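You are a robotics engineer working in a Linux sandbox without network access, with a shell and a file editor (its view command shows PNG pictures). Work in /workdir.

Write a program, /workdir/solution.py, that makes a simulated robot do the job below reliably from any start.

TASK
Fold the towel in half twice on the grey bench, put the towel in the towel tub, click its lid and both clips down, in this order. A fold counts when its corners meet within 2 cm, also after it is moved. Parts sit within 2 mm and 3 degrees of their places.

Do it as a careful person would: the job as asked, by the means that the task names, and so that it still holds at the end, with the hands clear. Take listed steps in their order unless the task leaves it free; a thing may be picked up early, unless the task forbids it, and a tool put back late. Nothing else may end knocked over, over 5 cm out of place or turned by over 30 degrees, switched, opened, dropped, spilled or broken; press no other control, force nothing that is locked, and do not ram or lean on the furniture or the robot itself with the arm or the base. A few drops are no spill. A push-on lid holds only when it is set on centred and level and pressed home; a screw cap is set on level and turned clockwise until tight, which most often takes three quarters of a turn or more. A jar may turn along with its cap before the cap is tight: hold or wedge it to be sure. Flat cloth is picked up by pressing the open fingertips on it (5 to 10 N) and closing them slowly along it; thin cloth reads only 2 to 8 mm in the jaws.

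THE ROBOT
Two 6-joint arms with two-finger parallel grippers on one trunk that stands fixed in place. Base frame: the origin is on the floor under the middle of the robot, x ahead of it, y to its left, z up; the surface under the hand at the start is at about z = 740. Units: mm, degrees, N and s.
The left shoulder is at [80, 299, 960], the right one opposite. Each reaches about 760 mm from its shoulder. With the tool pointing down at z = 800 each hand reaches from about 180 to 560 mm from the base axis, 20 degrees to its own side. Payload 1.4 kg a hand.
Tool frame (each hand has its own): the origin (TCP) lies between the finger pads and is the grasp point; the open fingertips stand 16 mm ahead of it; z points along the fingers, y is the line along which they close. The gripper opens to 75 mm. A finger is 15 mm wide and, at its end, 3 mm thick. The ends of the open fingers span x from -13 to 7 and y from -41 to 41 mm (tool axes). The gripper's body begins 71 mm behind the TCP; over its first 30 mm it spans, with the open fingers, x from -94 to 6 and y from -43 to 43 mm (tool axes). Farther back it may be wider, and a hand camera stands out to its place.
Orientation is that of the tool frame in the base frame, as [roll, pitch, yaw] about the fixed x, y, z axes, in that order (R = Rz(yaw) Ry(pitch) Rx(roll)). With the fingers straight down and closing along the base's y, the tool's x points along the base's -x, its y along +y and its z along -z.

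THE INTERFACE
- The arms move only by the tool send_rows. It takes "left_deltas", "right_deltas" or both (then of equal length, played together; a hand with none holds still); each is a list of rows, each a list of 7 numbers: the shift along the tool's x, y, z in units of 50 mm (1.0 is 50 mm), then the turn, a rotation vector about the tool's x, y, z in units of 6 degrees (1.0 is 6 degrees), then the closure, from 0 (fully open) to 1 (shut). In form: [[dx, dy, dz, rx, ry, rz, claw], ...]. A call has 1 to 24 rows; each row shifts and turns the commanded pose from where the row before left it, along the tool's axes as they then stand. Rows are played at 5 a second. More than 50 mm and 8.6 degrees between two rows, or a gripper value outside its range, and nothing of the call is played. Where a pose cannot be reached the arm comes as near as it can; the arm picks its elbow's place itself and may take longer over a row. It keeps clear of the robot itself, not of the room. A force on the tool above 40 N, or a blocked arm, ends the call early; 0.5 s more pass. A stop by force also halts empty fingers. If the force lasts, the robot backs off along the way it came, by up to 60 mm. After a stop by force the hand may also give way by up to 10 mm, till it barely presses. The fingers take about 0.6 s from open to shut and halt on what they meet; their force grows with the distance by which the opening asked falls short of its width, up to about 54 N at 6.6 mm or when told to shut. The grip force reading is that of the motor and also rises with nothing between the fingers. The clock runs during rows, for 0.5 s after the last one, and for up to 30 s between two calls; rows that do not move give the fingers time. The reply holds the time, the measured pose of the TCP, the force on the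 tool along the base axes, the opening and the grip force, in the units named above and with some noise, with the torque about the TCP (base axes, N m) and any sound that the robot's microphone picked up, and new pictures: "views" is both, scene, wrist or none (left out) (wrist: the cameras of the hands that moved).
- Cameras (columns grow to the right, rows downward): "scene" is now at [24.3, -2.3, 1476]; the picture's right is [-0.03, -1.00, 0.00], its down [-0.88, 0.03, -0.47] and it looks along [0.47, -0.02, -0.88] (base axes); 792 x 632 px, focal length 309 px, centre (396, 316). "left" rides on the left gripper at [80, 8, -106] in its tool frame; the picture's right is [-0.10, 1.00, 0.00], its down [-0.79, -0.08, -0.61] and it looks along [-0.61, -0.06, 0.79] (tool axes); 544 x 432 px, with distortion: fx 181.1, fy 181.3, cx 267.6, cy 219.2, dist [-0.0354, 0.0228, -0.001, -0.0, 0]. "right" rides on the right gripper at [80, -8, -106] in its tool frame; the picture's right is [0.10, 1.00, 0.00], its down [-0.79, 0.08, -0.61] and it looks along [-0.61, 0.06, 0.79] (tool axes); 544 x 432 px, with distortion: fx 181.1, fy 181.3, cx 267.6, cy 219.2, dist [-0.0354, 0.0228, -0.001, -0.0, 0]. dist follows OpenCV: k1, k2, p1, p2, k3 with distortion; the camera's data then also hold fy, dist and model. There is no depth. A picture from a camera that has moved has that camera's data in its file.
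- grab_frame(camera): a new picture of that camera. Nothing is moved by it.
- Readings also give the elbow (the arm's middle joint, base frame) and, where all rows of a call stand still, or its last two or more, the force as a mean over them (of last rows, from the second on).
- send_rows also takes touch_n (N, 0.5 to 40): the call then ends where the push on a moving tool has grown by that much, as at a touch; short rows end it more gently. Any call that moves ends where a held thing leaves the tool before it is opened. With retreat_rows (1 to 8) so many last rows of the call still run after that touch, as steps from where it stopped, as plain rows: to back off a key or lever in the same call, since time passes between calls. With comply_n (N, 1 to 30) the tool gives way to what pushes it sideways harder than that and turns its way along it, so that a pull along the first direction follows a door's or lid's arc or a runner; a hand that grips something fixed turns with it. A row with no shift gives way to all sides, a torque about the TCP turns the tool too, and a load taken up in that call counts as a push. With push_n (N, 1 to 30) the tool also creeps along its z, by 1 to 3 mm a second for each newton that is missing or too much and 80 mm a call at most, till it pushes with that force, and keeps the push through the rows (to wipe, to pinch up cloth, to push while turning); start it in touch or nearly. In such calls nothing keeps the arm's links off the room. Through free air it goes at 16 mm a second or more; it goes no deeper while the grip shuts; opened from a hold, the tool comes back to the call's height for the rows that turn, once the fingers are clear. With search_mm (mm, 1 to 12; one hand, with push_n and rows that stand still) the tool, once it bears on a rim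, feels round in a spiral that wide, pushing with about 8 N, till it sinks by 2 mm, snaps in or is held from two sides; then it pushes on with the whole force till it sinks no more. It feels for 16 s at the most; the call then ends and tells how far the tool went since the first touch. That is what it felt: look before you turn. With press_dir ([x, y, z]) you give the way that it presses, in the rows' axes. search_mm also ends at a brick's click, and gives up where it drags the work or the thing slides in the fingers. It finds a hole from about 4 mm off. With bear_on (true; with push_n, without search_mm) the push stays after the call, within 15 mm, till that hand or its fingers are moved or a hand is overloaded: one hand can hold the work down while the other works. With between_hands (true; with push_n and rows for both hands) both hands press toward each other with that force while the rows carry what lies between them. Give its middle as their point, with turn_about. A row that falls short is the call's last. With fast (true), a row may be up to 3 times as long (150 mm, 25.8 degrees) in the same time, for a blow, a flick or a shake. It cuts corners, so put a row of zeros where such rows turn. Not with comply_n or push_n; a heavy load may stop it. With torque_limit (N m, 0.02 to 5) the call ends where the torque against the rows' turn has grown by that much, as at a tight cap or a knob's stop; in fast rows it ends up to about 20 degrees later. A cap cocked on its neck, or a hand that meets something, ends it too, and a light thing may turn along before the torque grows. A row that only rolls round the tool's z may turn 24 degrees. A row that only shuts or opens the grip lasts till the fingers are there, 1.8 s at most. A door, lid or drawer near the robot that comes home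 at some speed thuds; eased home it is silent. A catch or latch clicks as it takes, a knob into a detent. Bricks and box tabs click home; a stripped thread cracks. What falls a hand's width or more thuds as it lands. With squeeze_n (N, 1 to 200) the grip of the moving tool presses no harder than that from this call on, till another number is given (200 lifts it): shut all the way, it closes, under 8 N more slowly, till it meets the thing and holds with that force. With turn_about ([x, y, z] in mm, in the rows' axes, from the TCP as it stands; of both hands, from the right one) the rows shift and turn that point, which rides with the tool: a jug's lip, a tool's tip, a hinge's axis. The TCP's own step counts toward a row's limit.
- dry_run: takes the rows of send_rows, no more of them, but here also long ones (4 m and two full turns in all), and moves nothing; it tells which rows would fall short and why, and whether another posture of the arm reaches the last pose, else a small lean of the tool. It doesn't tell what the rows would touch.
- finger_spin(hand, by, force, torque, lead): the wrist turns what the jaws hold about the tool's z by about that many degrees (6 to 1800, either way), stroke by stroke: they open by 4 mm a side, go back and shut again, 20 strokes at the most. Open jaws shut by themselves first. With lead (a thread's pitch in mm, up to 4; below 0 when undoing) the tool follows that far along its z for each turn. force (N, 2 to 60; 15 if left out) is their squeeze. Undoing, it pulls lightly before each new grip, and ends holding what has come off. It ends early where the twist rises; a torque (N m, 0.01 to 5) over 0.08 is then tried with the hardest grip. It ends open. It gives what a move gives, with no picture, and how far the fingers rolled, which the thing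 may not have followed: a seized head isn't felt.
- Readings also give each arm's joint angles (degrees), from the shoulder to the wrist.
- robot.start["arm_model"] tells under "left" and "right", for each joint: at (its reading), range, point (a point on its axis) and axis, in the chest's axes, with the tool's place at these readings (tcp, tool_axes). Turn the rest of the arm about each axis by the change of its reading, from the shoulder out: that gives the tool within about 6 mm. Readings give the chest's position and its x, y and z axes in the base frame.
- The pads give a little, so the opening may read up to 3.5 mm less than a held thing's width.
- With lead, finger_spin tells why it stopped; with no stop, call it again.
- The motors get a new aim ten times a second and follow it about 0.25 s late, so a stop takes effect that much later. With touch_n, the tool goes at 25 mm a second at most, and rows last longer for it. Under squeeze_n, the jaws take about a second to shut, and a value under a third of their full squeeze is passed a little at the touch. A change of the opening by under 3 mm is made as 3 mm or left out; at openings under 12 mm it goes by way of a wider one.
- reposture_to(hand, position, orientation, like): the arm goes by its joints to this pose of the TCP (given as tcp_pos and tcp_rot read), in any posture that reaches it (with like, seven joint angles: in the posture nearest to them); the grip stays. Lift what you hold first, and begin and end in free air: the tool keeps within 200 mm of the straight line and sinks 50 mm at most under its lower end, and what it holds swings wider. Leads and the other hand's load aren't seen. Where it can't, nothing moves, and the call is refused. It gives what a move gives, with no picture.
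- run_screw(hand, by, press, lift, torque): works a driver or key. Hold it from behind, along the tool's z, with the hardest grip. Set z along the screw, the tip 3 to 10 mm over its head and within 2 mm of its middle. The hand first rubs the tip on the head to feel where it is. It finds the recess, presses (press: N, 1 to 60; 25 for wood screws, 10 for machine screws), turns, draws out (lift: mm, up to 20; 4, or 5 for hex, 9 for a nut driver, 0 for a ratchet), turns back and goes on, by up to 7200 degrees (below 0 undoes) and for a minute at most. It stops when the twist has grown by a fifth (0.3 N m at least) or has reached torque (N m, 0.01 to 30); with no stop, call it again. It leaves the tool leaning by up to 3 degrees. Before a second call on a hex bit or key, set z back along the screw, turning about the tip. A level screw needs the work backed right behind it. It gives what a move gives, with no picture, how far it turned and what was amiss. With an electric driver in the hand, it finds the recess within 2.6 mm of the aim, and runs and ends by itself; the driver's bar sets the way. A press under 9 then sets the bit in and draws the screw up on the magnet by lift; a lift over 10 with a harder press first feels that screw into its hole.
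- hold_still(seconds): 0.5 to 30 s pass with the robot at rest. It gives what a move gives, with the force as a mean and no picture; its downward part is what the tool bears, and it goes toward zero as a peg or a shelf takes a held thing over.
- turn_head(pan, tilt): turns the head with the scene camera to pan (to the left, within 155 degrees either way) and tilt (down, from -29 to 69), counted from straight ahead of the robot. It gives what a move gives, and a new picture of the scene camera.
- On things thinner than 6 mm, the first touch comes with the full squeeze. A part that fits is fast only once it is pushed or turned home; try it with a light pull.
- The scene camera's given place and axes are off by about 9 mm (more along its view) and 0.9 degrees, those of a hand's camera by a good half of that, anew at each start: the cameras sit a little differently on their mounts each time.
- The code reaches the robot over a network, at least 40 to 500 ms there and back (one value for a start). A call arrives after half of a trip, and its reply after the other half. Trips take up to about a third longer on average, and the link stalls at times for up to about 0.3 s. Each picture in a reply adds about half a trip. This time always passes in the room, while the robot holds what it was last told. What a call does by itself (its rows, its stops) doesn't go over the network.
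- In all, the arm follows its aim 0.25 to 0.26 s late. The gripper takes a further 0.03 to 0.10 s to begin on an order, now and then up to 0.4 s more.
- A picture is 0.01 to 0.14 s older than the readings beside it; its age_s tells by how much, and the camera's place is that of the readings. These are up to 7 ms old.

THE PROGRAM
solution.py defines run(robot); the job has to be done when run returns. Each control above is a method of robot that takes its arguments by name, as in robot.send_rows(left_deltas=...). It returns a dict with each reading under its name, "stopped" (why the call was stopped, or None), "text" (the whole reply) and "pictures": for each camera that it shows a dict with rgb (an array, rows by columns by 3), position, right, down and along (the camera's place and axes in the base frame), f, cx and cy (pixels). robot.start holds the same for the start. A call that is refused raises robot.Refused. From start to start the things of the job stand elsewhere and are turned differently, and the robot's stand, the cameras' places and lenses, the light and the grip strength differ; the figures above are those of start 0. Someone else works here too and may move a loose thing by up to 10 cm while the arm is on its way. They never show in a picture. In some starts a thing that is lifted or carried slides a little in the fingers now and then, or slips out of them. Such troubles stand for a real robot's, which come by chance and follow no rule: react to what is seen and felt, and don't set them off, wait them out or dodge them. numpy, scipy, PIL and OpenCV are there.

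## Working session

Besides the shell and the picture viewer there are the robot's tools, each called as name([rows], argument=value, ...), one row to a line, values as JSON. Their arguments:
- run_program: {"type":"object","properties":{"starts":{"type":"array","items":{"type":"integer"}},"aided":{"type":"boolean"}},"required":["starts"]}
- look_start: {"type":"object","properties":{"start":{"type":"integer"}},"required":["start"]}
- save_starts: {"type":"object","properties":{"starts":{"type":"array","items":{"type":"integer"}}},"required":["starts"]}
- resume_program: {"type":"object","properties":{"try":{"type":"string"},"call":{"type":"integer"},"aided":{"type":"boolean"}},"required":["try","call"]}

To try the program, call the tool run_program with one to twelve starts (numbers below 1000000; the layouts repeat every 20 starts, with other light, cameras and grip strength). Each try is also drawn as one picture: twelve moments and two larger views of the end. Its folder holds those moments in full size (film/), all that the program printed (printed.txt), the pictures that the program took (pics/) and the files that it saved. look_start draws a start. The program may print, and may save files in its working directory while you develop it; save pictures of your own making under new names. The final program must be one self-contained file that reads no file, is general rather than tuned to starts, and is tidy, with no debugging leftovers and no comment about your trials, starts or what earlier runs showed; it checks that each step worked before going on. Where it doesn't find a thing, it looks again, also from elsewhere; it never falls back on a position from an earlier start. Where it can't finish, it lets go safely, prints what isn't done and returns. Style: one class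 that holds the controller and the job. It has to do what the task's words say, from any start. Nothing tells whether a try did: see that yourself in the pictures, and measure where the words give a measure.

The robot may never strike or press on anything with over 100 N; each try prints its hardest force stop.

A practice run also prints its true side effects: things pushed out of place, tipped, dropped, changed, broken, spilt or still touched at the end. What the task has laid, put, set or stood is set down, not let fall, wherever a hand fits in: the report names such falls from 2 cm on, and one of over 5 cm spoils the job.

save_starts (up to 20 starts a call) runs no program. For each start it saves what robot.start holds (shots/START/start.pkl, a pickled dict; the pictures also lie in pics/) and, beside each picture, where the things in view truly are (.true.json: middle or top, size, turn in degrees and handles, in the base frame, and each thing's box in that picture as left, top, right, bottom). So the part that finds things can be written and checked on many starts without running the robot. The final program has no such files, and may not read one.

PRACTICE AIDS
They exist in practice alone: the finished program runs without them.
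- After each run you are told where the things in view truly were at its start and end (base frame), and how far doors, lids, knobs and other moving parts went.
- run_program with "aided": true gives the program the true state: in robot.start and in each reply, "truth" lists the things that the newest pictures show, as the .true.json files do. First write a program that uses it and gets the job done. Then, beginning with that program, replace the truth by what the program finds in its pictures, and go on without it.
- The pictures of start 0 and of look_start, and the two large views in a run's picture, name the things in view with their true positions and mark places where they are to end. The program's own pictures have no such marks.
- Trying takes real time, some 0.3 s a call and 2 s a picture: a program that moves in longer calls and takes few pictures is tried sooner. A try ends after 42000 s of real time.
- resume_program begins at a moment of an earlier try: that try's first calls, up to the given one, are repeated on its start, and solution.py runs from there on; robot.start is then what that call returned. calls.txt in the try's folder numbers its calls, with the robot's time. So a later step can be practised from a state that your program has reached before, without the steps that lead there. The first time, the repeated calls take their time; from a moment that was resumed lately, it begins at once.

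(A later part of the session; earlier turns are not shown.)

View /workdir/pics/z.png

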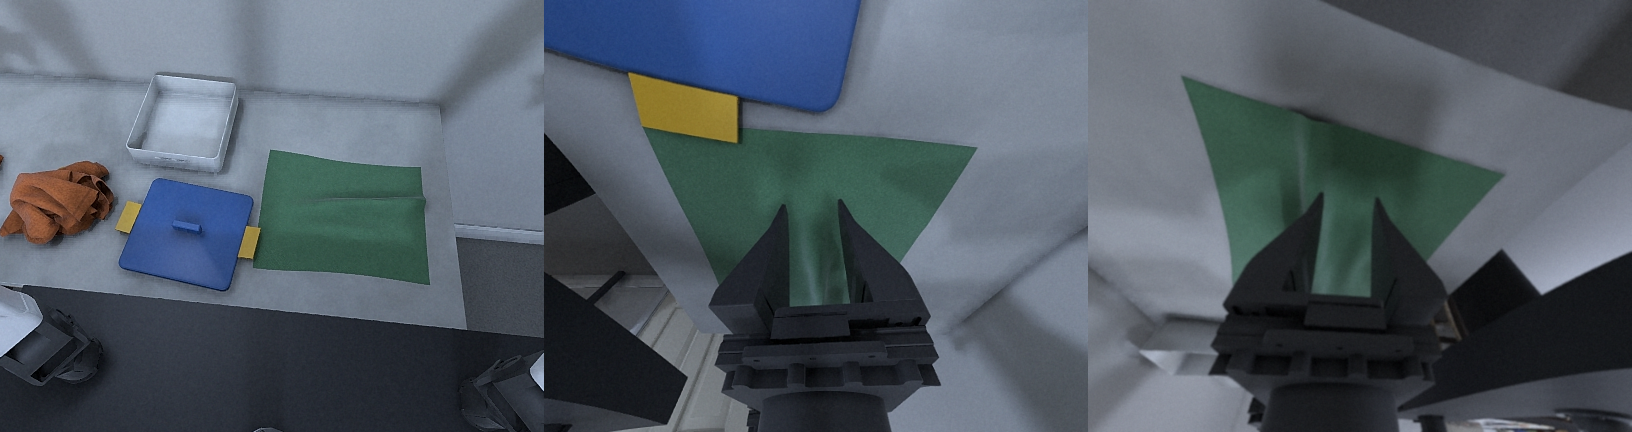

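```bash
cd /workdir/dev; wc -l core.py job.py; cat core.py
```

```text
  598 core.py
  676 job.py
 1274 total
"""Fold the towel twice, put it in its tub, and close the tub's lid and both clips."""
import re

import cv2
import numpy as np
from scipy import ndimage
from scipy.linalg import block_diag
from scipy.spatial.transform import Rotation

HANDS = ("left", "right")
SIDE = {"left": 1, "right": -1}
X, Y, Z = np.eye(3)
DOWN = np.diag([-1.0, 1.0, -1.0])
NO_FORCE = np.zeros(3)

# The robot. Lengths are in mm, angles in degrees, forces in N.
JOINTS = [0, 1, 3, 4, 5, 6]
STIFFNESS = np.array([80, 80, 80, 10, 10, 10]) * 1000 * np.pi / 180
LEAST_BEND = (-180, -180, 34, -180, 10, -180)
WRIST_TURN = 114.0
TIP = 16.0
FULL_OPENING = 75.0
EMPTY = 0.8
NEAREST = 295.0
CAMERA_MOUNT = {"left": (79.53, 7.81, -105.61), "right": (79.56, -7.79, -106.62)}
# Edges of the left gripper that its camera sees: the jaw they ride on, and their ends (tool frame, open).
GRIPPER_EDGES = np.array([
    (-1, 6.4, -44.4, -10.8, 6.4, -62.2, -54.0), (-1, -8.0, -37.4, 12.0, -53.7, -39.9, -39.5),
    (-1, 6.2, -40.4, 12.9, 6.2, -43.7, -5.5), (-1, -1.9, -62.2, -62.0, -36.4, -62.4, -61.8),
    (1, 6.2, 43.0, -7.1, 6.0, 59.1, -45.8), (1, -4.9, 37.3, 15.6, -45.5, 39.3, -30.1),
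    (1, 6.1, 40.8, 11.7, 6.1, 44.4, -8.8), (1, 4.7, 61.7, -50.8, 4.2, 62.2, -64.6),
    (1, 6.9, 24.9, -64.0, 6.8, 6.5, -64.0), (0, -0.7, -17.9, -70.4, -0.9, 0.0, -70.4),
    (0, -22.7, -36.9, -85.7, -44.8, -36.9, -85.7), (0, -28.5, 36.8, -85.8, -70.0, 37.0, -85.6)])

# The things of the job.
BENCH = 740.0
BENCH_THICKNESS = 29.0
TOWEL = (295.0, 358.0)
LID_SIZE = (234.0, 218.0, 16.0)
LID_PROFILE = ((0, 2), (0, 10), (1, 12), (3, 13))
HANDLE_GRIP = 21.0
CLIP_PIVOT = (119.0, 10.0)
CLIP_END = (154.0, 35.0)
SEAT = 49.0
TUB_RIM = (223.0, 207.0, 11.5)
TUB_WALL = 3.0
TUB_HEIGHT = 58.0

# How the towel is handled.
TOWEL_REACH = 410.0
PINCH_INSETS = (39.0, 24.0)
PINCH_OPENING = 39.0
PINCH_SKEW = 10.0  # makes up for the way the towel's halves shear apart as they hang
PINCH_FORCE = 8.0
PLEAT = 1.5
SLIDE_FORCE = 4.0
PACKET_LENGTH = 175.0
HEM_SQUEEZE = 8
RAISED_CORNER = 6.0  # the held half's corner stands up, and so seems this much farther from the camera
LAYER_CREEP = 6.0  # the upper half is laid so much short, as it creeps out when the towel is laid in the tub
# By the number of layers: how far the hems overhang the bench, how far ahead of their middle they are gripped,
# and what the jaws may then read.
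OVERHANG = {2: 19.0, 4: 20.5}
HEM_GRIP = {2: -10.0, 4: 17.0}
THICKNESS = {2: (2.4, 5.0), 4: (3.85, 7.5)}

# What is estimated from the pictures, with how far each figure may be off before any is seen.
ARM_DOUBT = (1.0, 1.5, 2.0, 2.0, 1.5, 2.5, 0.5, 0.5, 0.5, 0.5)
DOUBTS = {"scene": (10, 10, 14, 1, 1, 1), "left": ARM_DOUBT, "right": ARM_DOUBT,
          "lid": (40, 40, 0.1, 0.05, 0.05, 8), "tub": (40, 40, 8)}
JOINT_PLAY = 0.2


def unit(v):
    v = np.asarray(v, float)
    return v / (np.linalg.norm(v, axis=-1, keepdims=True) + 1e-12)


def turned(vector):
    """The rotation matrix of a rotation vector in degrees."""
    return cv2.Rodrigues(np.radians(np.asarray(vector, float)))[0]


def turn_of(matrix):
    """The rotation vector, in degrees, of a rotation matrix."""
    return np.degrees(Rotation.from_matrix(matrix).as_rotvec())


def heading(v):
    return np.degrees(np.arctan2(v[1], v[0]))


def toward(angle):
    return np.array([np.cos(np.radians(angle)), np.sin(np.radians(angle)), 0.0])


def wrapped(angle, period):
    return (angle + period / 2) % period - period / 2


def facing(yaw=0.0, tilt=0.0, roll=0.0):
    """Fingers down, swung forward by tilt and to the left by roll, with the whole hand turned by yaw."""
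    return turned(Z * yaw) @ turned(X * roll) @ turned(Y * -tilt) @ DOWN


def over(point, height):
    return np.array([point[0], point[1], BENCH + height])


def rounded_rectangle(length, width, radius, per_side=24):
    """Points round a rounded rectangle, and their outward normals."""
    points, normals = [], []
    for k in range(4):
        a, b = (length, width) if k % 2 == 0 else (width, length)
        quarter = turned(Z * 90 * k)
        for t in np.linspace(-1, 1, per_side):
            points.append(quarter @ [a / 2, t * (b / 2 - radius), 0])
            normals.append(quarter @ X)
        for angle in (18, 36, 54, 72):
            points.append(quarter @ ([a / 2 - radius, b / 2 - radius, 0] + radius * toward(angle)))
            normals.append(quarter @ toward(angle))
    return np.array(points), np.array(normals)


def project(cam, points):
    local = (np.asarray(points, float) - cam["p"]) @ cam["R"]
    depth = np.maximum(local[..., 2], 1.0)
    x, y = local[..., 0] / depth, local[..., 1] / depth
    k1, k2, p1, p2, _ = cam["D"]
    r = x * x + y * y
    gain = 1 + k1 * r + k2 * r * r
    u = x * gain + 2 * p1 * x * y + p2 * (r + 2 * x * x)
    v = y * gain + p1 * (r + 2 * y * y) + 2 * p2 * x * y
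    return np.stack([u, v], -1) * np.diag(cam["K"])[:2] + cam["K"][:2, 2]


def on_plane(cam, pixels, z):
    """Where the rays through these pixels meet the level plane at z."""
    flat = cv2.undistortPointsIter(np.asarray(pixels, float).reshape(-1, 1, 2), cam["K"], cam["D"],
                                   None, None, (3, 30, 1e-6)).reshape(-1, 2)
    rays = np.c_[flat, np.ones(len(flat))] @ cam["R"].T
    return cam["p"] + rays * ((z - cam["p"][2]) / np.minimum(rays[:, 2], -0.01))[:, None]


def sample(image, pixels):
    if image.ndim == 3:
        return np.stack([sample(image[..., k], pixels) for k in range(3)], -1)
    return ndimage.map_coordinates(image, [pixels[..., 1], pixels[..., 0]], order=1, mode="nearest")


def in_picture(cam, pixels, margin=4):
    size = np.array(cam["image"].shape[1::-1])
    return ((pixels > margin) & (pixels < size - 1 - margin)).all(-1)


def white_balanced(rgb):
    """The picture with its grey parts made neutral and brought to a brightness of about 128."""
    image = rgb.astype(np.float32)
    some = image[::3, ::3].reshape(-1, 3)
    level = some.mean(1)
    grey = some[(level > 60) & (some.max(1) < 250) & (np.ptp(some, axis=1) < 0.25 * level)]
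    if len(grey) < 100:
        return image
    cast = np.median(grey / grey.mean(1, keepdims=True), 0)
    return image / cast * np.float32(128 / np.median(grey))


def tint(colours, name):
    """How much of the named colour each pixel has; over 1 where it plainly has it."""
    r, g, b = np.moveaxis(colours + 4, -1, 0)
    if name == "green":
        return np.minimum((g / r - 1) / 0.2, (g / b - 1) / 0.1)
    if name == "blue":
        return np.minimum(np.minimum((b / r - 1) / 0.4, (b / g - 1) / 0.2), (b - r) / 18)
    return np.minimum(np.minimum((g / b - 1) / 0.4, (g / r - 0.6) / 0.08), r / g)


def patches(view, colour):
    """The pixels round each sizeable patch of this colour, anticlockwise, the largest patch first."""
    mask = (tint(cv2.GaussianBlur(view["image"], (0, 0), 0.8), colour) > 1).astype(np.uint8)
    mask = cv2.morphologyEx(mask, cv2.MORPH_OPEN, np.ones((3, 3), np.uint8))
    found = sorted(cv2.findContours(mask, cv2.RETR_EXTERNAL, cv2.CHAIN_APPROX_NONE)[0], key=cv2.contourArea)[::-1]
    return [patch[:, 0] for patch in found if cv2.contourArea(patch) > max(150, cv2.contourArea(found[0]) / 12)]


def area(outline):
    return cv2.contourArea(np.float32(outline[:, :2]))


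def extent(outline, origin, yaw, lane):
    """How far an outline reaches from the origin, backward and forward along yaw, within a lane this wide."""
    local = (outline - origin) @ turned(Z * yaw)
    inside = local[np.abs(local[:, 1]) < lane / 2, 0]
    return (inside.min(), inside.max()) if len(inside) else (np.nan, np.nan)


def corners_of(outline, yaw):
    """The near right, far right, far left and near left corner of an outline, looking along yaw."""
    return outline[(outline @ np.transpose([toward(yaw + a) for a in (-135, -45, 45, 135)])).argmax(0)]


def box_round(outline):
    """The middle, the turn, and the two sizes of the smallest rectangle round an outline."""
    turn = wrapped(cv2.minAreaRect(np.float32(outline[:, :2]))[2], 90)
    local = outline @ turned(Z * turn)
    return turned(Z * turn) @ (local.min(0) + local.max(0)) / 2, turn, np.ptp(local, axis=0)[:2]


def peak(strength, offsets, border):
    """The offset of each row's highest value, between samples, and that value (0 where it is no peak)."""
    j = strength[:, border:-border].argmax(1) + border
    before, top, after = (strength[np.arange(len(j)), j + k] for k in (-1, 0, 1))
    shift = np.clip(0.5 * (before - after) / (before - 2 * top + after - 1e-9), -1, 1)
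    return offsets[j] + shift * (offsets[1] - offsets[0]), top * (top >= np.maximum(before, after))


def across(cam, points, tangents):
    """The pixels of points on an outline that runs anticlockwise, and its outward normals in the picture."""
    pixels = project(cam, points)
    along = unit(project(cam, points + tangents) - pixels)
    return pixels, along[:, ::-1] * [-1, 1]


def colour_edges(cam, pixels, normals, reach, colour):
    """Where, along each normal, the colour gives way to the grey of bench, wall or tub."""
    offsets = np.arange(-reach - 3, reach + 3.1, 0.5)
    strips = sample(cam["image"], pixels[:, None] + normals[:, None] * offsets[:, None])
    chroma = strips @ {"blue": (-1, 0, 1), "green": (-0.6, 1, -0.4), "yellow": (0.5, 0.5, -1)}[colour]
    offset, strength = peak(-ndimage.gaussian_filter1d(chroma, 1.6, axis=1, order=1), offsets, 6)
    found = pixels + normals * offset[:, None]
    inner, outer = sample(cam["image"], found - 3 * normals), sample(cam["image"], found + 3.5 * normals)
    grey = (np.ptp(outer, axis=1) < 0.2 * outer.mean(1)) & (outer.mean(1) > 60)
    return found, (strength > 0) & (tint(inner, colour) > 1) & grey & in_picture(cam, found)


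def pale_rims(cam, pixels, normals, reach, widths):
    """Where, along each normal, a pale line of about this width in pixels stands out.

    Close by, one of its edges will do, since it merges with a brightly lit floor or bench behind it."""
    offsets = np.arange(-reach - 2, reach + 2.1, 0.5)
    grey = cv2.GaussianBlur(cam["image"].min(2), (0, 0), 0.6)

    def shades(offsets):
        return [sample(grey, pixels[:, None] + normals[:, None] * (offsets + k * (widths[:, None] / 2 + 1.5))[..., None])
                for k in (-1, 0, 1)]

    before, middle, after = shades(offsets)
    line, strength = peak(ndimage.gaussian_filter1d(middle - np.maximum(before, after), 1, axis=1), offsets, 4)
    merged = np.maximum(before, after) > 0.9 * np.median(middle.max(1))
    edge, slope = peak(np.abs(ndimage.gaussian_filter1d(middle, 1, axis=1, order=1)) * merged, offsets, 2)
    before, _, after = shades(edge[:, None])
    found = pixels + normals * np.where(strength > 4, line, edge + np.sign(after - before)[:, 0] * (widths / 2 + 0.2))[:, None]
    return found, ((strength > 4) | (slope > 3) & (reach < 5)) & (sample(grey, found) > 90) & in_picture(cam, found)


def robust_step(misses, x, active, prior, information, tolerance):
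    """One linearised, outlier-proof least-squares step; gives the new x, its information, and the misses."""
    r = misses(x)
    slopes = np.zeros((len(r), len(x)))
    for k in active:
        slopes[:, k] = (misses(x + 1e-3 * (np.arange(len(x)) == k)) - r) / 1e-3
    step = np.zeros(len(x))
    for width in tolerance * np.array([8, 4, 2, 1.5, 1, 1, 1]):
        weighted = slopes.T / (1 + ((r + slopes @ step) / width) ** 2) ** 2
        total = weighted @ slopes + information
        step = -np.linalg.solve(total, weighted @ r + information @ (x - prior))
    return x + step, total, r + slopes @ step


class TowelPacker:
    """The controller and the job. Poses are those of the fingertips, where they truly are."""

    def __init__(self, robot):
        self.robot = robot
        self.reply = robot.start
        chest = np.array(robot.start["chest position"], float)
        self.arms = {}
        for hand in HANDS:
            model = robot.start["arm_model"][hand]
            axes = turned(turn_of(np.array(model["tool_axes"]).T))
            self.arms[hand] = dict(
                at=np.array(model["at"])[JOINTS], range=np.array(model["range"])[JOINTS],
                points=np.array(model["point"])[JOINTS] + chest, axes=unit(model["axis"])[JOINTS],
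                tip=model["tcp"] + chest + TIP * axes[:, 2], R=axes)
        ends = np.cumsum([len(d) for d in DOUBTS.values()])
        self.slots = {name: np.arange(end - len(DOUBTS[name]), end) for name, end in zip(DOUBTS, ends)}
        self.state = np.zeros(ends[-1])
        self.covariance = np.diag(np.concatenate(list(DOUBTS.values())) ** 2.0)
        self.mounts, self.sent, self.aim = {}, {}, {}
        self.heard = ""
        self.tracing = self.bench = self.homes = self.grip = self.held = None
        self.sides, self.slack, self.insets, self.layers = {}, {}, dict.fromkeys(HANDS, PINCH_INSETS[0]), 1
        self.hems = self.hem_tilt = self.drape = None
        for hand in HANDS:
            self.take_over(hand, robot.start[hand + "_opening"])

    # ---- Kinematics ----

    def forward(self, hand, q):
        """The fingertips' pose at these joint angles, with each joint's point and axis."""
        arm = self.arms[hand]
        R, shift, points, axes = np.eye(3), np.zeros(3), [], []
        for point, axis, angle in zip(arm["points"], arm["axes"], q - arm["at"]):
            points.append(R @ point + shift)
            axes.append(R @ axis)
            R = R @ turned(axis * angle)
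            shift = points[-1] - R @ point
        return R @ arm["tip"] + shift, R @ arm["R"], np.array(points), np.array(axes)

    def inverse(self, hand, p, R, q):
        """The joint angles near q that give this pose, and by how much they miss it; the hand's lean gives way first."""
        low, high = np.maximum(self.arms[hand]["range"][:, 0] + 3, LEAST_BEND), self.arms[hand]["range"][:, 1] - 3
        for _ in range(40):
            now, axes_now, points, axes = self.forward(hand, q)
            miss = np.r_[p - now, 70 * np.radians(turn_of(R @ axes_now.T))]
            slopes = np.vstack([np.cross(axes, now - points).T, 70 * axes.T])
            for _ in range(2):
                step = np.degrees(np.linalg.solve(slopes.T @ slopes + 9 * np.eye(6), slopes.T @ miss))
                slopes[:, ((q <= low) & (step < 0)) | ((q >= high) & (step > 0))] = 0
            if np.abs(step).max() < 0.005:
                break
            q = np.clip(q + step * min(1, 20 / np.abs(step).max()), low, high)
        return q, np.linalg.norm(miss)

    def read_pose(self, hand):
        R = Rotation.from_euler("xyz", self.reply[hand + "_tcp_rot"], degrees=True).as_matrix()
        return self.reply[hand + "_tcp_pos"] + TIP * R[:, 2], R

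    def joints(self, hand):
        return self.inverse(hand, *self.read_pose(hand), np.array(self.reply[hand + "_joint angles"])[JOINTS])[0]

    def joint_errors(self, hand, q, state):
        """True joint angles less the read ones: an offset each, and a sag under the arm's weight."""
< truncated lines 338-339 >
...] / [300, 300, 100, 100]
        figures = state[self.slots[hand]]
        return figures[:6] + np.r_[0, figures[6:] * levers, 0]

    def pose(self, hand):
        q = self.joints(hand)
        return self.forward(hand, q + self.joint_errors(hand, q, self.state))[:2]

    # ---- Motion ----

    def take_over(self, hand, opening, force=NO_FORCE):
        """Go on from where the hand is, as the robot does at the start and where a call is cut short."""
        p, R = self.pose(hand)
        self.aim[hand] = dict(p=p, R=R, opening=opening, force=force)
        self.sent[hand] = self.order(hand, self.aim[hand], self.joints(hand))[0] if force.any() else self.read_pose(hand)

    def order(self, hand, aim, q):
        """The pose to ask for so that the soft arm stands at the aim and pushes with the aim's force."""
        q, _ = self.inverse(hand, aim["p"], aim["R"], q)
        tip, _, points, axes = self.forward(hand, q)
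        wound = np.cross(axes, tip - points) @ aim["force"] / STIFFNESS
        return self.forward(hand, q - self.joint_errors(hand, q, self.state) + wound)[:2], q

    def move(self, step=30.0, turn=7.0, hold=0, squeeze=None, **paths):
        """Lead the named hands through their waypoints; what a waypoint leaves out stays.

        Gives False where a hand loses what it holds on the way, or presses too hard."""
        paths = {hand: path if isinstance(path, list) else [path] for hand, path in paths.items()}
        aims = [{hand: self.aim[hand] for hand in paths}]
        for k in range(max(map(len, paths.values()))):
            old = aims[-1]
            new = {hand: {**old[hand], **path[min(k, len(path) - 1)]} for hand, path in paths.items()}
            turns = {hand: turn_of(new[hand]["R"] @ old[hand]["R"].T) for hand in paths}
            count = int(np.ceil(max(max(np.linalg.norm(new[h]["p"] - old[h]["p"]) / step,
                                        np.linalg.norm(new[h]["force"] - old[h]["force"]) / 2.0,
                                        np.linalg.norm(turns[h]) / turn, 1) for h in paths) - 1e-6))
            for t in np.arange(1, count + 1) / count:
                aims.append({h: {key: turned(turns[h] * t) @ value if key == "R" else value + (new[h][key] - value) * t
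                                 for key, value in old[h].items()} for h in paths})
        aims = aims[1:] + aims[-1:] * hold
        while aims:
            played = self.play(aims[:24], dict(squeeze_n=squeeze) if squeeze else {})
            if "left the tool" in self.reply["text"]:
                if min(map(self.opening, paths)) < EMPTY:
                    return False
            elif self.reply["stopped"]:
                if any(aim["force"].any() for aim in aims[played - 1].values()):
                    return False
                raise RuntimeError(f"the arm was stopped: {self.reply['stopped']}")
            aims = aims[played:] or aims[-1:] * bool(self.reply["stopped"])
        return True

    def play(self, aims, options):
        """Send one call's worth of aims. Gives how many of them were played."""
        rows = {}
        for hand in aims[0]:
            q, rows[hand + "_deltas"] = self.joints(hand), []
            p, R = self.sent[hand]
            for aim in aims:
                (to_p, to_R), q = self.order(hand, aim[hand], q)
                shift, turn = R.T @ (to_p - TIP * to_R[:, 2] - p) + TIP * Z, turn_of(R.T @ to_R)
                part = 1 / max(1, np.linalg.norm(shift) / 49.5, np.linalg.norm(turn) / 8.5)
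                claw = np.clip(1 - aim[hand]["opening"] / FULL_OPENING, 0, 1)
                rows[hand + "_deltas"].append(np.r_[shift * part / 50, turn * part / 6, claw].tolist())
                tcp, R = p + R @ (shift * part - TIP * Z), R @ turned(turn * part)
                p = tcp + TIP * R[:, 2]
            self.sent[hand], self.aim[hand] = (p, R), aims[-1][hand]
        self.reply = self.robot.send_rows(**rows, **options)
        self.heard += " ".join(re.findall(r"heard.*", self.reply["text"]))
        cut = re.search(r"(?:stopped in|out of reach.*?) row (\d+)", self.reply["text"])
        played, stopped = max(1, int(cut[1])) if cut else len(aims), self.reply["stopped"]
        if stopped:
            self.sent = {hand: self.read_pose(hand) for hand in HANDS}
        if cut or stopped:
            for hand, aim in aims[played - 1].items():
                self.take_over(hand, self.aim[hand]["opening"], NO_FORCE if stopped else aim["force"])
        return played

    def opening(self, hand):
        return self.reply[hand + "_opening"]

    def swing(self, hand, p):
        return heading(p - self.arms[hand]["points"][0])

    def reaches(self, hand, p, R):
        q, miss = self.inverse(hand, p, R, np.array([0, 30, 80, 60, 90, 0.0]))
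        return miss < 0.5 and q[2] > 46 and abs(q[3]) < 78 and 15 < q[4] < 165 and abs(q[5]) < WRIST_TURN

    def attitude(self, hand, points, yaw, tilt=0, roll=0):
        """The hand's axes, tilted as little more than asked as it takes to reach all these points."""
        for more in range(0, 60, 3):
            R = facing(yaw, tilt + more, roll)
            if all(self.reaches(hand, p, R) for p in points):
                return R
        raise RuntimeError(f"the {hand} hand cannot reach {np.round(points[0])}")

    def waypoint(self, hand, p, yaw, tilt=0, roll=0):
        return dict(p=p, R=self.attitude(hand, [p], yaw, tilt, roll), force=NO_FORCE)

    def travel(self, **goals):
        """Go to these waypoints over everything that stands on the bench, and come to rest.

        A hand that ends far off has lost count in a call that was cut short, and goes on from where it is."""
        paths = {}
        for hand, goal in goals.items():
            start = self.aim[hand]["p"]
            level = max(start[2], goal["p"][2], BENCH + min(130, np.linalg.norm(goal["p"] - start)))
            paths[hand] = [dict(p=np.r_[start[:2], min(level, BENCH + 130)] if start[2] < BENCH + 130 else start),
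                           {**goal, "p": np.r_[goal["p"][:2], min(level, goal["p"][2] + 70)]}, goal]
        self.move(45, 8, hold=2, **paths)
        for hand, goal in goals.items():
            if np.linalg.norm(self.read_pose(hand)[0] - self.sent[hand][0]) > 8:
                self.sent[hand] = self.read_pose(hand)
                self.move(hold=3, **{hand: goal})

    def park(self, *hands):
        self.travel(**{hand: dict(p=np.array([260, 560 * SIDE[hand], 980.0]), R=facing(50 * SIDE[hand])) for hand in hands})

    def release(self, *hands, opening=FULL_OPENING, lift=80):
        """Stop pressing, open the jaws, and rise."""
        self.move(25, hold=1, **{hand: [dict(force=NO_FORCE), dict(opening=opening), {}, dict(p=self.aim[hand]["p"] + Z * lift)]
                                 for hand in hands})

    # ---- Cameras ----

    def view(self, name, picture=None):
        """A picture of the named camera, a new one unless it is given, with what is needed to place it."""
        picture = picture or self.robot.grab_frame(camera=name)["pictures"][name]
        K = np.array([[picture["f"], 0, picture["cx"]], [0, picture.get("fy", picture["f"]), picture["cy"]], [0, 0, 1]])
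        R = turned(turn_of(np.array([picture["right"], picture["down"], picture["along"]]).T))
        view = dict(name=name, K=K, D=np.array(picture.get("dist", [0] * 5), float), R=R,
                    p=np.array(picture["position"], float), image=white_balanced(picture["rgb"]))
        if name in HANDS:
            view.update(q=self.joints(name), play=np.zeros(6))
            if name not in self.mounts:
                self.find_mount(view)
        return view

    def camera(self, view, state=None):
        """The view, placed where its camera truly was."""
        state = np.r_[self.state, view.get("play", np.zeros(6))] if state is None else state
        name = view["name"]
        if name == "scene":
            error = state[self.slots[name]]
            return {**view, "p": view["p"] + view["R"] @ error[:3], "R": view["R"] @ turned(error[3:])}
        p, R = self.forward(name, view["q"] + self.joint_errors(name, view["q"], state) + state[-6:])[:2]
        return {**view, "p": p + R @ self.mounts[name][0], "R": R @ self.mounts[name][1]}

    def find_mount(self, view):
        """Find how a hand's camera sits on it from the edges of the gripper in its picture."""
        hand = view["name"]
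        R, p = self.read_pose(hand)[1].T @ view["R"], np.array(CAMERA_MOUNT[hand])
        jaws = GRIPPER_EDGES[:, :1] * Y * (self.reply[hand + "_opening"] - FULL_OPENING) / 2
        mirror = (1, 1, 1) if hand == "left" else (1, -1, 1)
        first, last = (GRIPPER_EDGES[:, 1:4] + jaws) * mirror, (GRIPPER_EDGES[:, 4:] + jaws) * mirror
        points, tangents = np.linspace(first, last, 7).reshape(-1, 3), np.tile(unit(last - first), (7, 1))
        image = np.sqrt(view["image"] * 255)

        def placed(x):
            return {**view, "p": p + x[:3], "R": turned(x[3:]) @ R}

        normals = across(placed(np.zeros(6)), points, tangents)[1]
        down, right = np.gradient(cv2.GaussianBlur(image, (0, 0), 1.5), axis=(0, 1))
        shifts = np.stack(np.meshgrid(*[np.arange(-14.4, 14.5, 1.2)] * 3), -1).reshape(-1, 3)
        pixels = np.rint(project(placed(np.zeros(6)), points - shifts[:, None])).astype(int)
        u, v = np.moveaxis(np.clip(pixels, 0, np.array(image.shape[1::-1]) - 1), -1, 0)
        contrast = np.linalg.norm(right[v, u] * normals[:, :1] + down[v, u] * normals[:, 1:], axis=-1)
        x = np.r_[shifts[np.minimum(contrast, 15).sum(1).argmax()], 0, 0, 0]
        for reach in (4, 3, 2, 1.5):
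            pixels, normals = across(placed(x), points, tangents)
            offsets = np.arange(-reach - 2, reach + 2.1, 0.5)
            strips = sample(image, pixels[:, None] + normals[:, None] * offsets[:, None])
            slope = np.linalg.norm(ndimage.gaussian_filter1d(strips, 1.6, axis=1, order=1), axis=-1)
            offset, strength = peak(slope, offsets, 4)
            x = robust_step(lambda x: (((project(placed(x), points) - pixels) * normals).sum(1) - offset)[strength > 3] * 2,
                            x, range(6), 0, np.diag(np.array([4, 4, 4, 0.35, 0.35, 0.35]) ** -2.0), reach)[0]
        self.mounts[hand] = (placed(x)["p"] - TIP * Z, placed(x)["R"])

    def outlines(self, view, colour, height):
        """The outlines of the patches of this colour, laid on the plane so high over the bench."""
        return [on_plane(self.camera(view), patch, BENCH + height) for patch in patches(view, colour)]

    # ---- The estimate of cameras, arms and things ----

    def suppose(self, name, value, doubt=None):
        """Forget what was known of a thing, and start again from a rough place."""
        slot = self.slots[name]
        self.state[slot] = value
        self.covariance[slot, :] = self.covariance[:, slot] = 0
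        self.covariance[slot, slot] = np.square(doubt or DOUBTS[name])

    def lid_pose(self, state=None):
        """The middle of the lid's underside, and its axes, of which x runs from clip to clip."""
        x, y, height, roll, pitch, yaw = (self.state if state is None else state)[self.slots["lid"]]
        return over((x, y), height), turned((roll, pitch, 0)) @ turned(Z * yaw)

    def lid_edges(self, cam, state, reach):
        ring, outward = rounded_rectangle(*LID_SIZE)
        rings = np.array([ring - outward * inset + Z * height for inset, height in LID_PROFILE])
        p, R = self.lid_pose(state)
        normals = across(cam, rings[0] @ R.T + p, np.cross(Z, outward) @ R.T)[1]
        outermost = (project(cam, rings @ R.T + p) * normals).sum(2).argmax(0)
        local = rings[outermost, np.arange(len(ring))]

        def model(state):
            p, R = self.lid_pose(state)
            return local @ R.T + p

        return model, normals, *colour_edges(cam, project(cam, model(state)), normals, reach, "blue"), 1.0

    def tub_pose(self, state=None):
        """The middle of the tub's rim, and its axes, of which x runs from catch to catch."""
        x, y, yaw = (self.state if state is None else state)[self.slots["tub"]]
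        return over((x, y), TUB_HEIGHT), turned(Z * yaw)

    def tub_edges(self, cam, state, reach):
        ring, outward = rounded_rectangle(*TUB_RIM)

        def model(state, local=ring):
            p, R = self.tub_pose(state)
            return local @ R.T + p

        pixels, normals = across(cam, model(state), np.cross(Z, outward) @ self.tub_pose(state)[1].T)
        widths = np.abs(((project(cam, model(state, ring + TUB_WALL * outward)) - pixels) * normals).sum(1))
        return model, normals, *pale_rims(cam, pixels, normals, reach, widths), 1.0

    def towel_edges(self, cam, state, reach):
        view, traced, normals = self.tracing

        def model(state, pixels=traced):
            return on_plane(self.camera(view, state), pixels, BENCH + 1.5)

        pixels, normals = across(cam, model(state), model(state, traced + normals[:, ::-1] * [1, -1]) - model(state))
        return model, normals, *colour_edges(cam, pixels, normals, reach, "green"), 3.0

    def refine(self, view, things, reaches, enough=0.2):
        """Fit the things' outlines to a picture. Where enough of one fits, learn from it and give that share, else 0."""
        prior = np.r_[self.state, np.zeros(6)]
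        information = block_diag(np.linalg.inv(self.covariance), np.eye(6) / JOINT_PLAY ** 2)
        active = np.concatenate([slot for name, slot in self.slots.items() if name in ("scene", view["name"], *things)]
                                + [len(self.state) + np.arange(6)])
        state = prior
        for reach in reaches:
            cam, parts = self.camera(view, state), []
            for name in things:
                model, normals, found, good, roughness = getattr(self, name + "_edges")(cam, state, reach)
                points = model(state)
                per_mm = np.linalg.norm([((project(cam, points + axis) - project(cam, points)) * normals).sum(1)
                                         for axis in (X, Y, Z)], axis=0)
                parts.append((model, good, found[good], (normals / np.hypot(1.0, roughness * per_mm)[:, None])[good]))

            def misses(state):
                cam = self.camera(view, state)
                return np.concatenate([((project(cam, model(state)[good]) - found) * scaled).sum(1)
                                       for model, good, found, scaled in parts])

            state, total, rest = robust_step(misses, state, active, prior, information, max(reach / 4, 0.8))
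        rests = np.split(rest, np.cumsum([part[1].sum() for part in parts]))
        share = max((np.abs(r) < 0.7).sum() / len(part[1]) for r, part in zip(rests, parts))
        if share < enough:
            return 0
        self.state, view["play"] = state[:-6], state[-6:]
        self.covariance = np.linalg.inv(total)[:-6, :-6]
        return share
```

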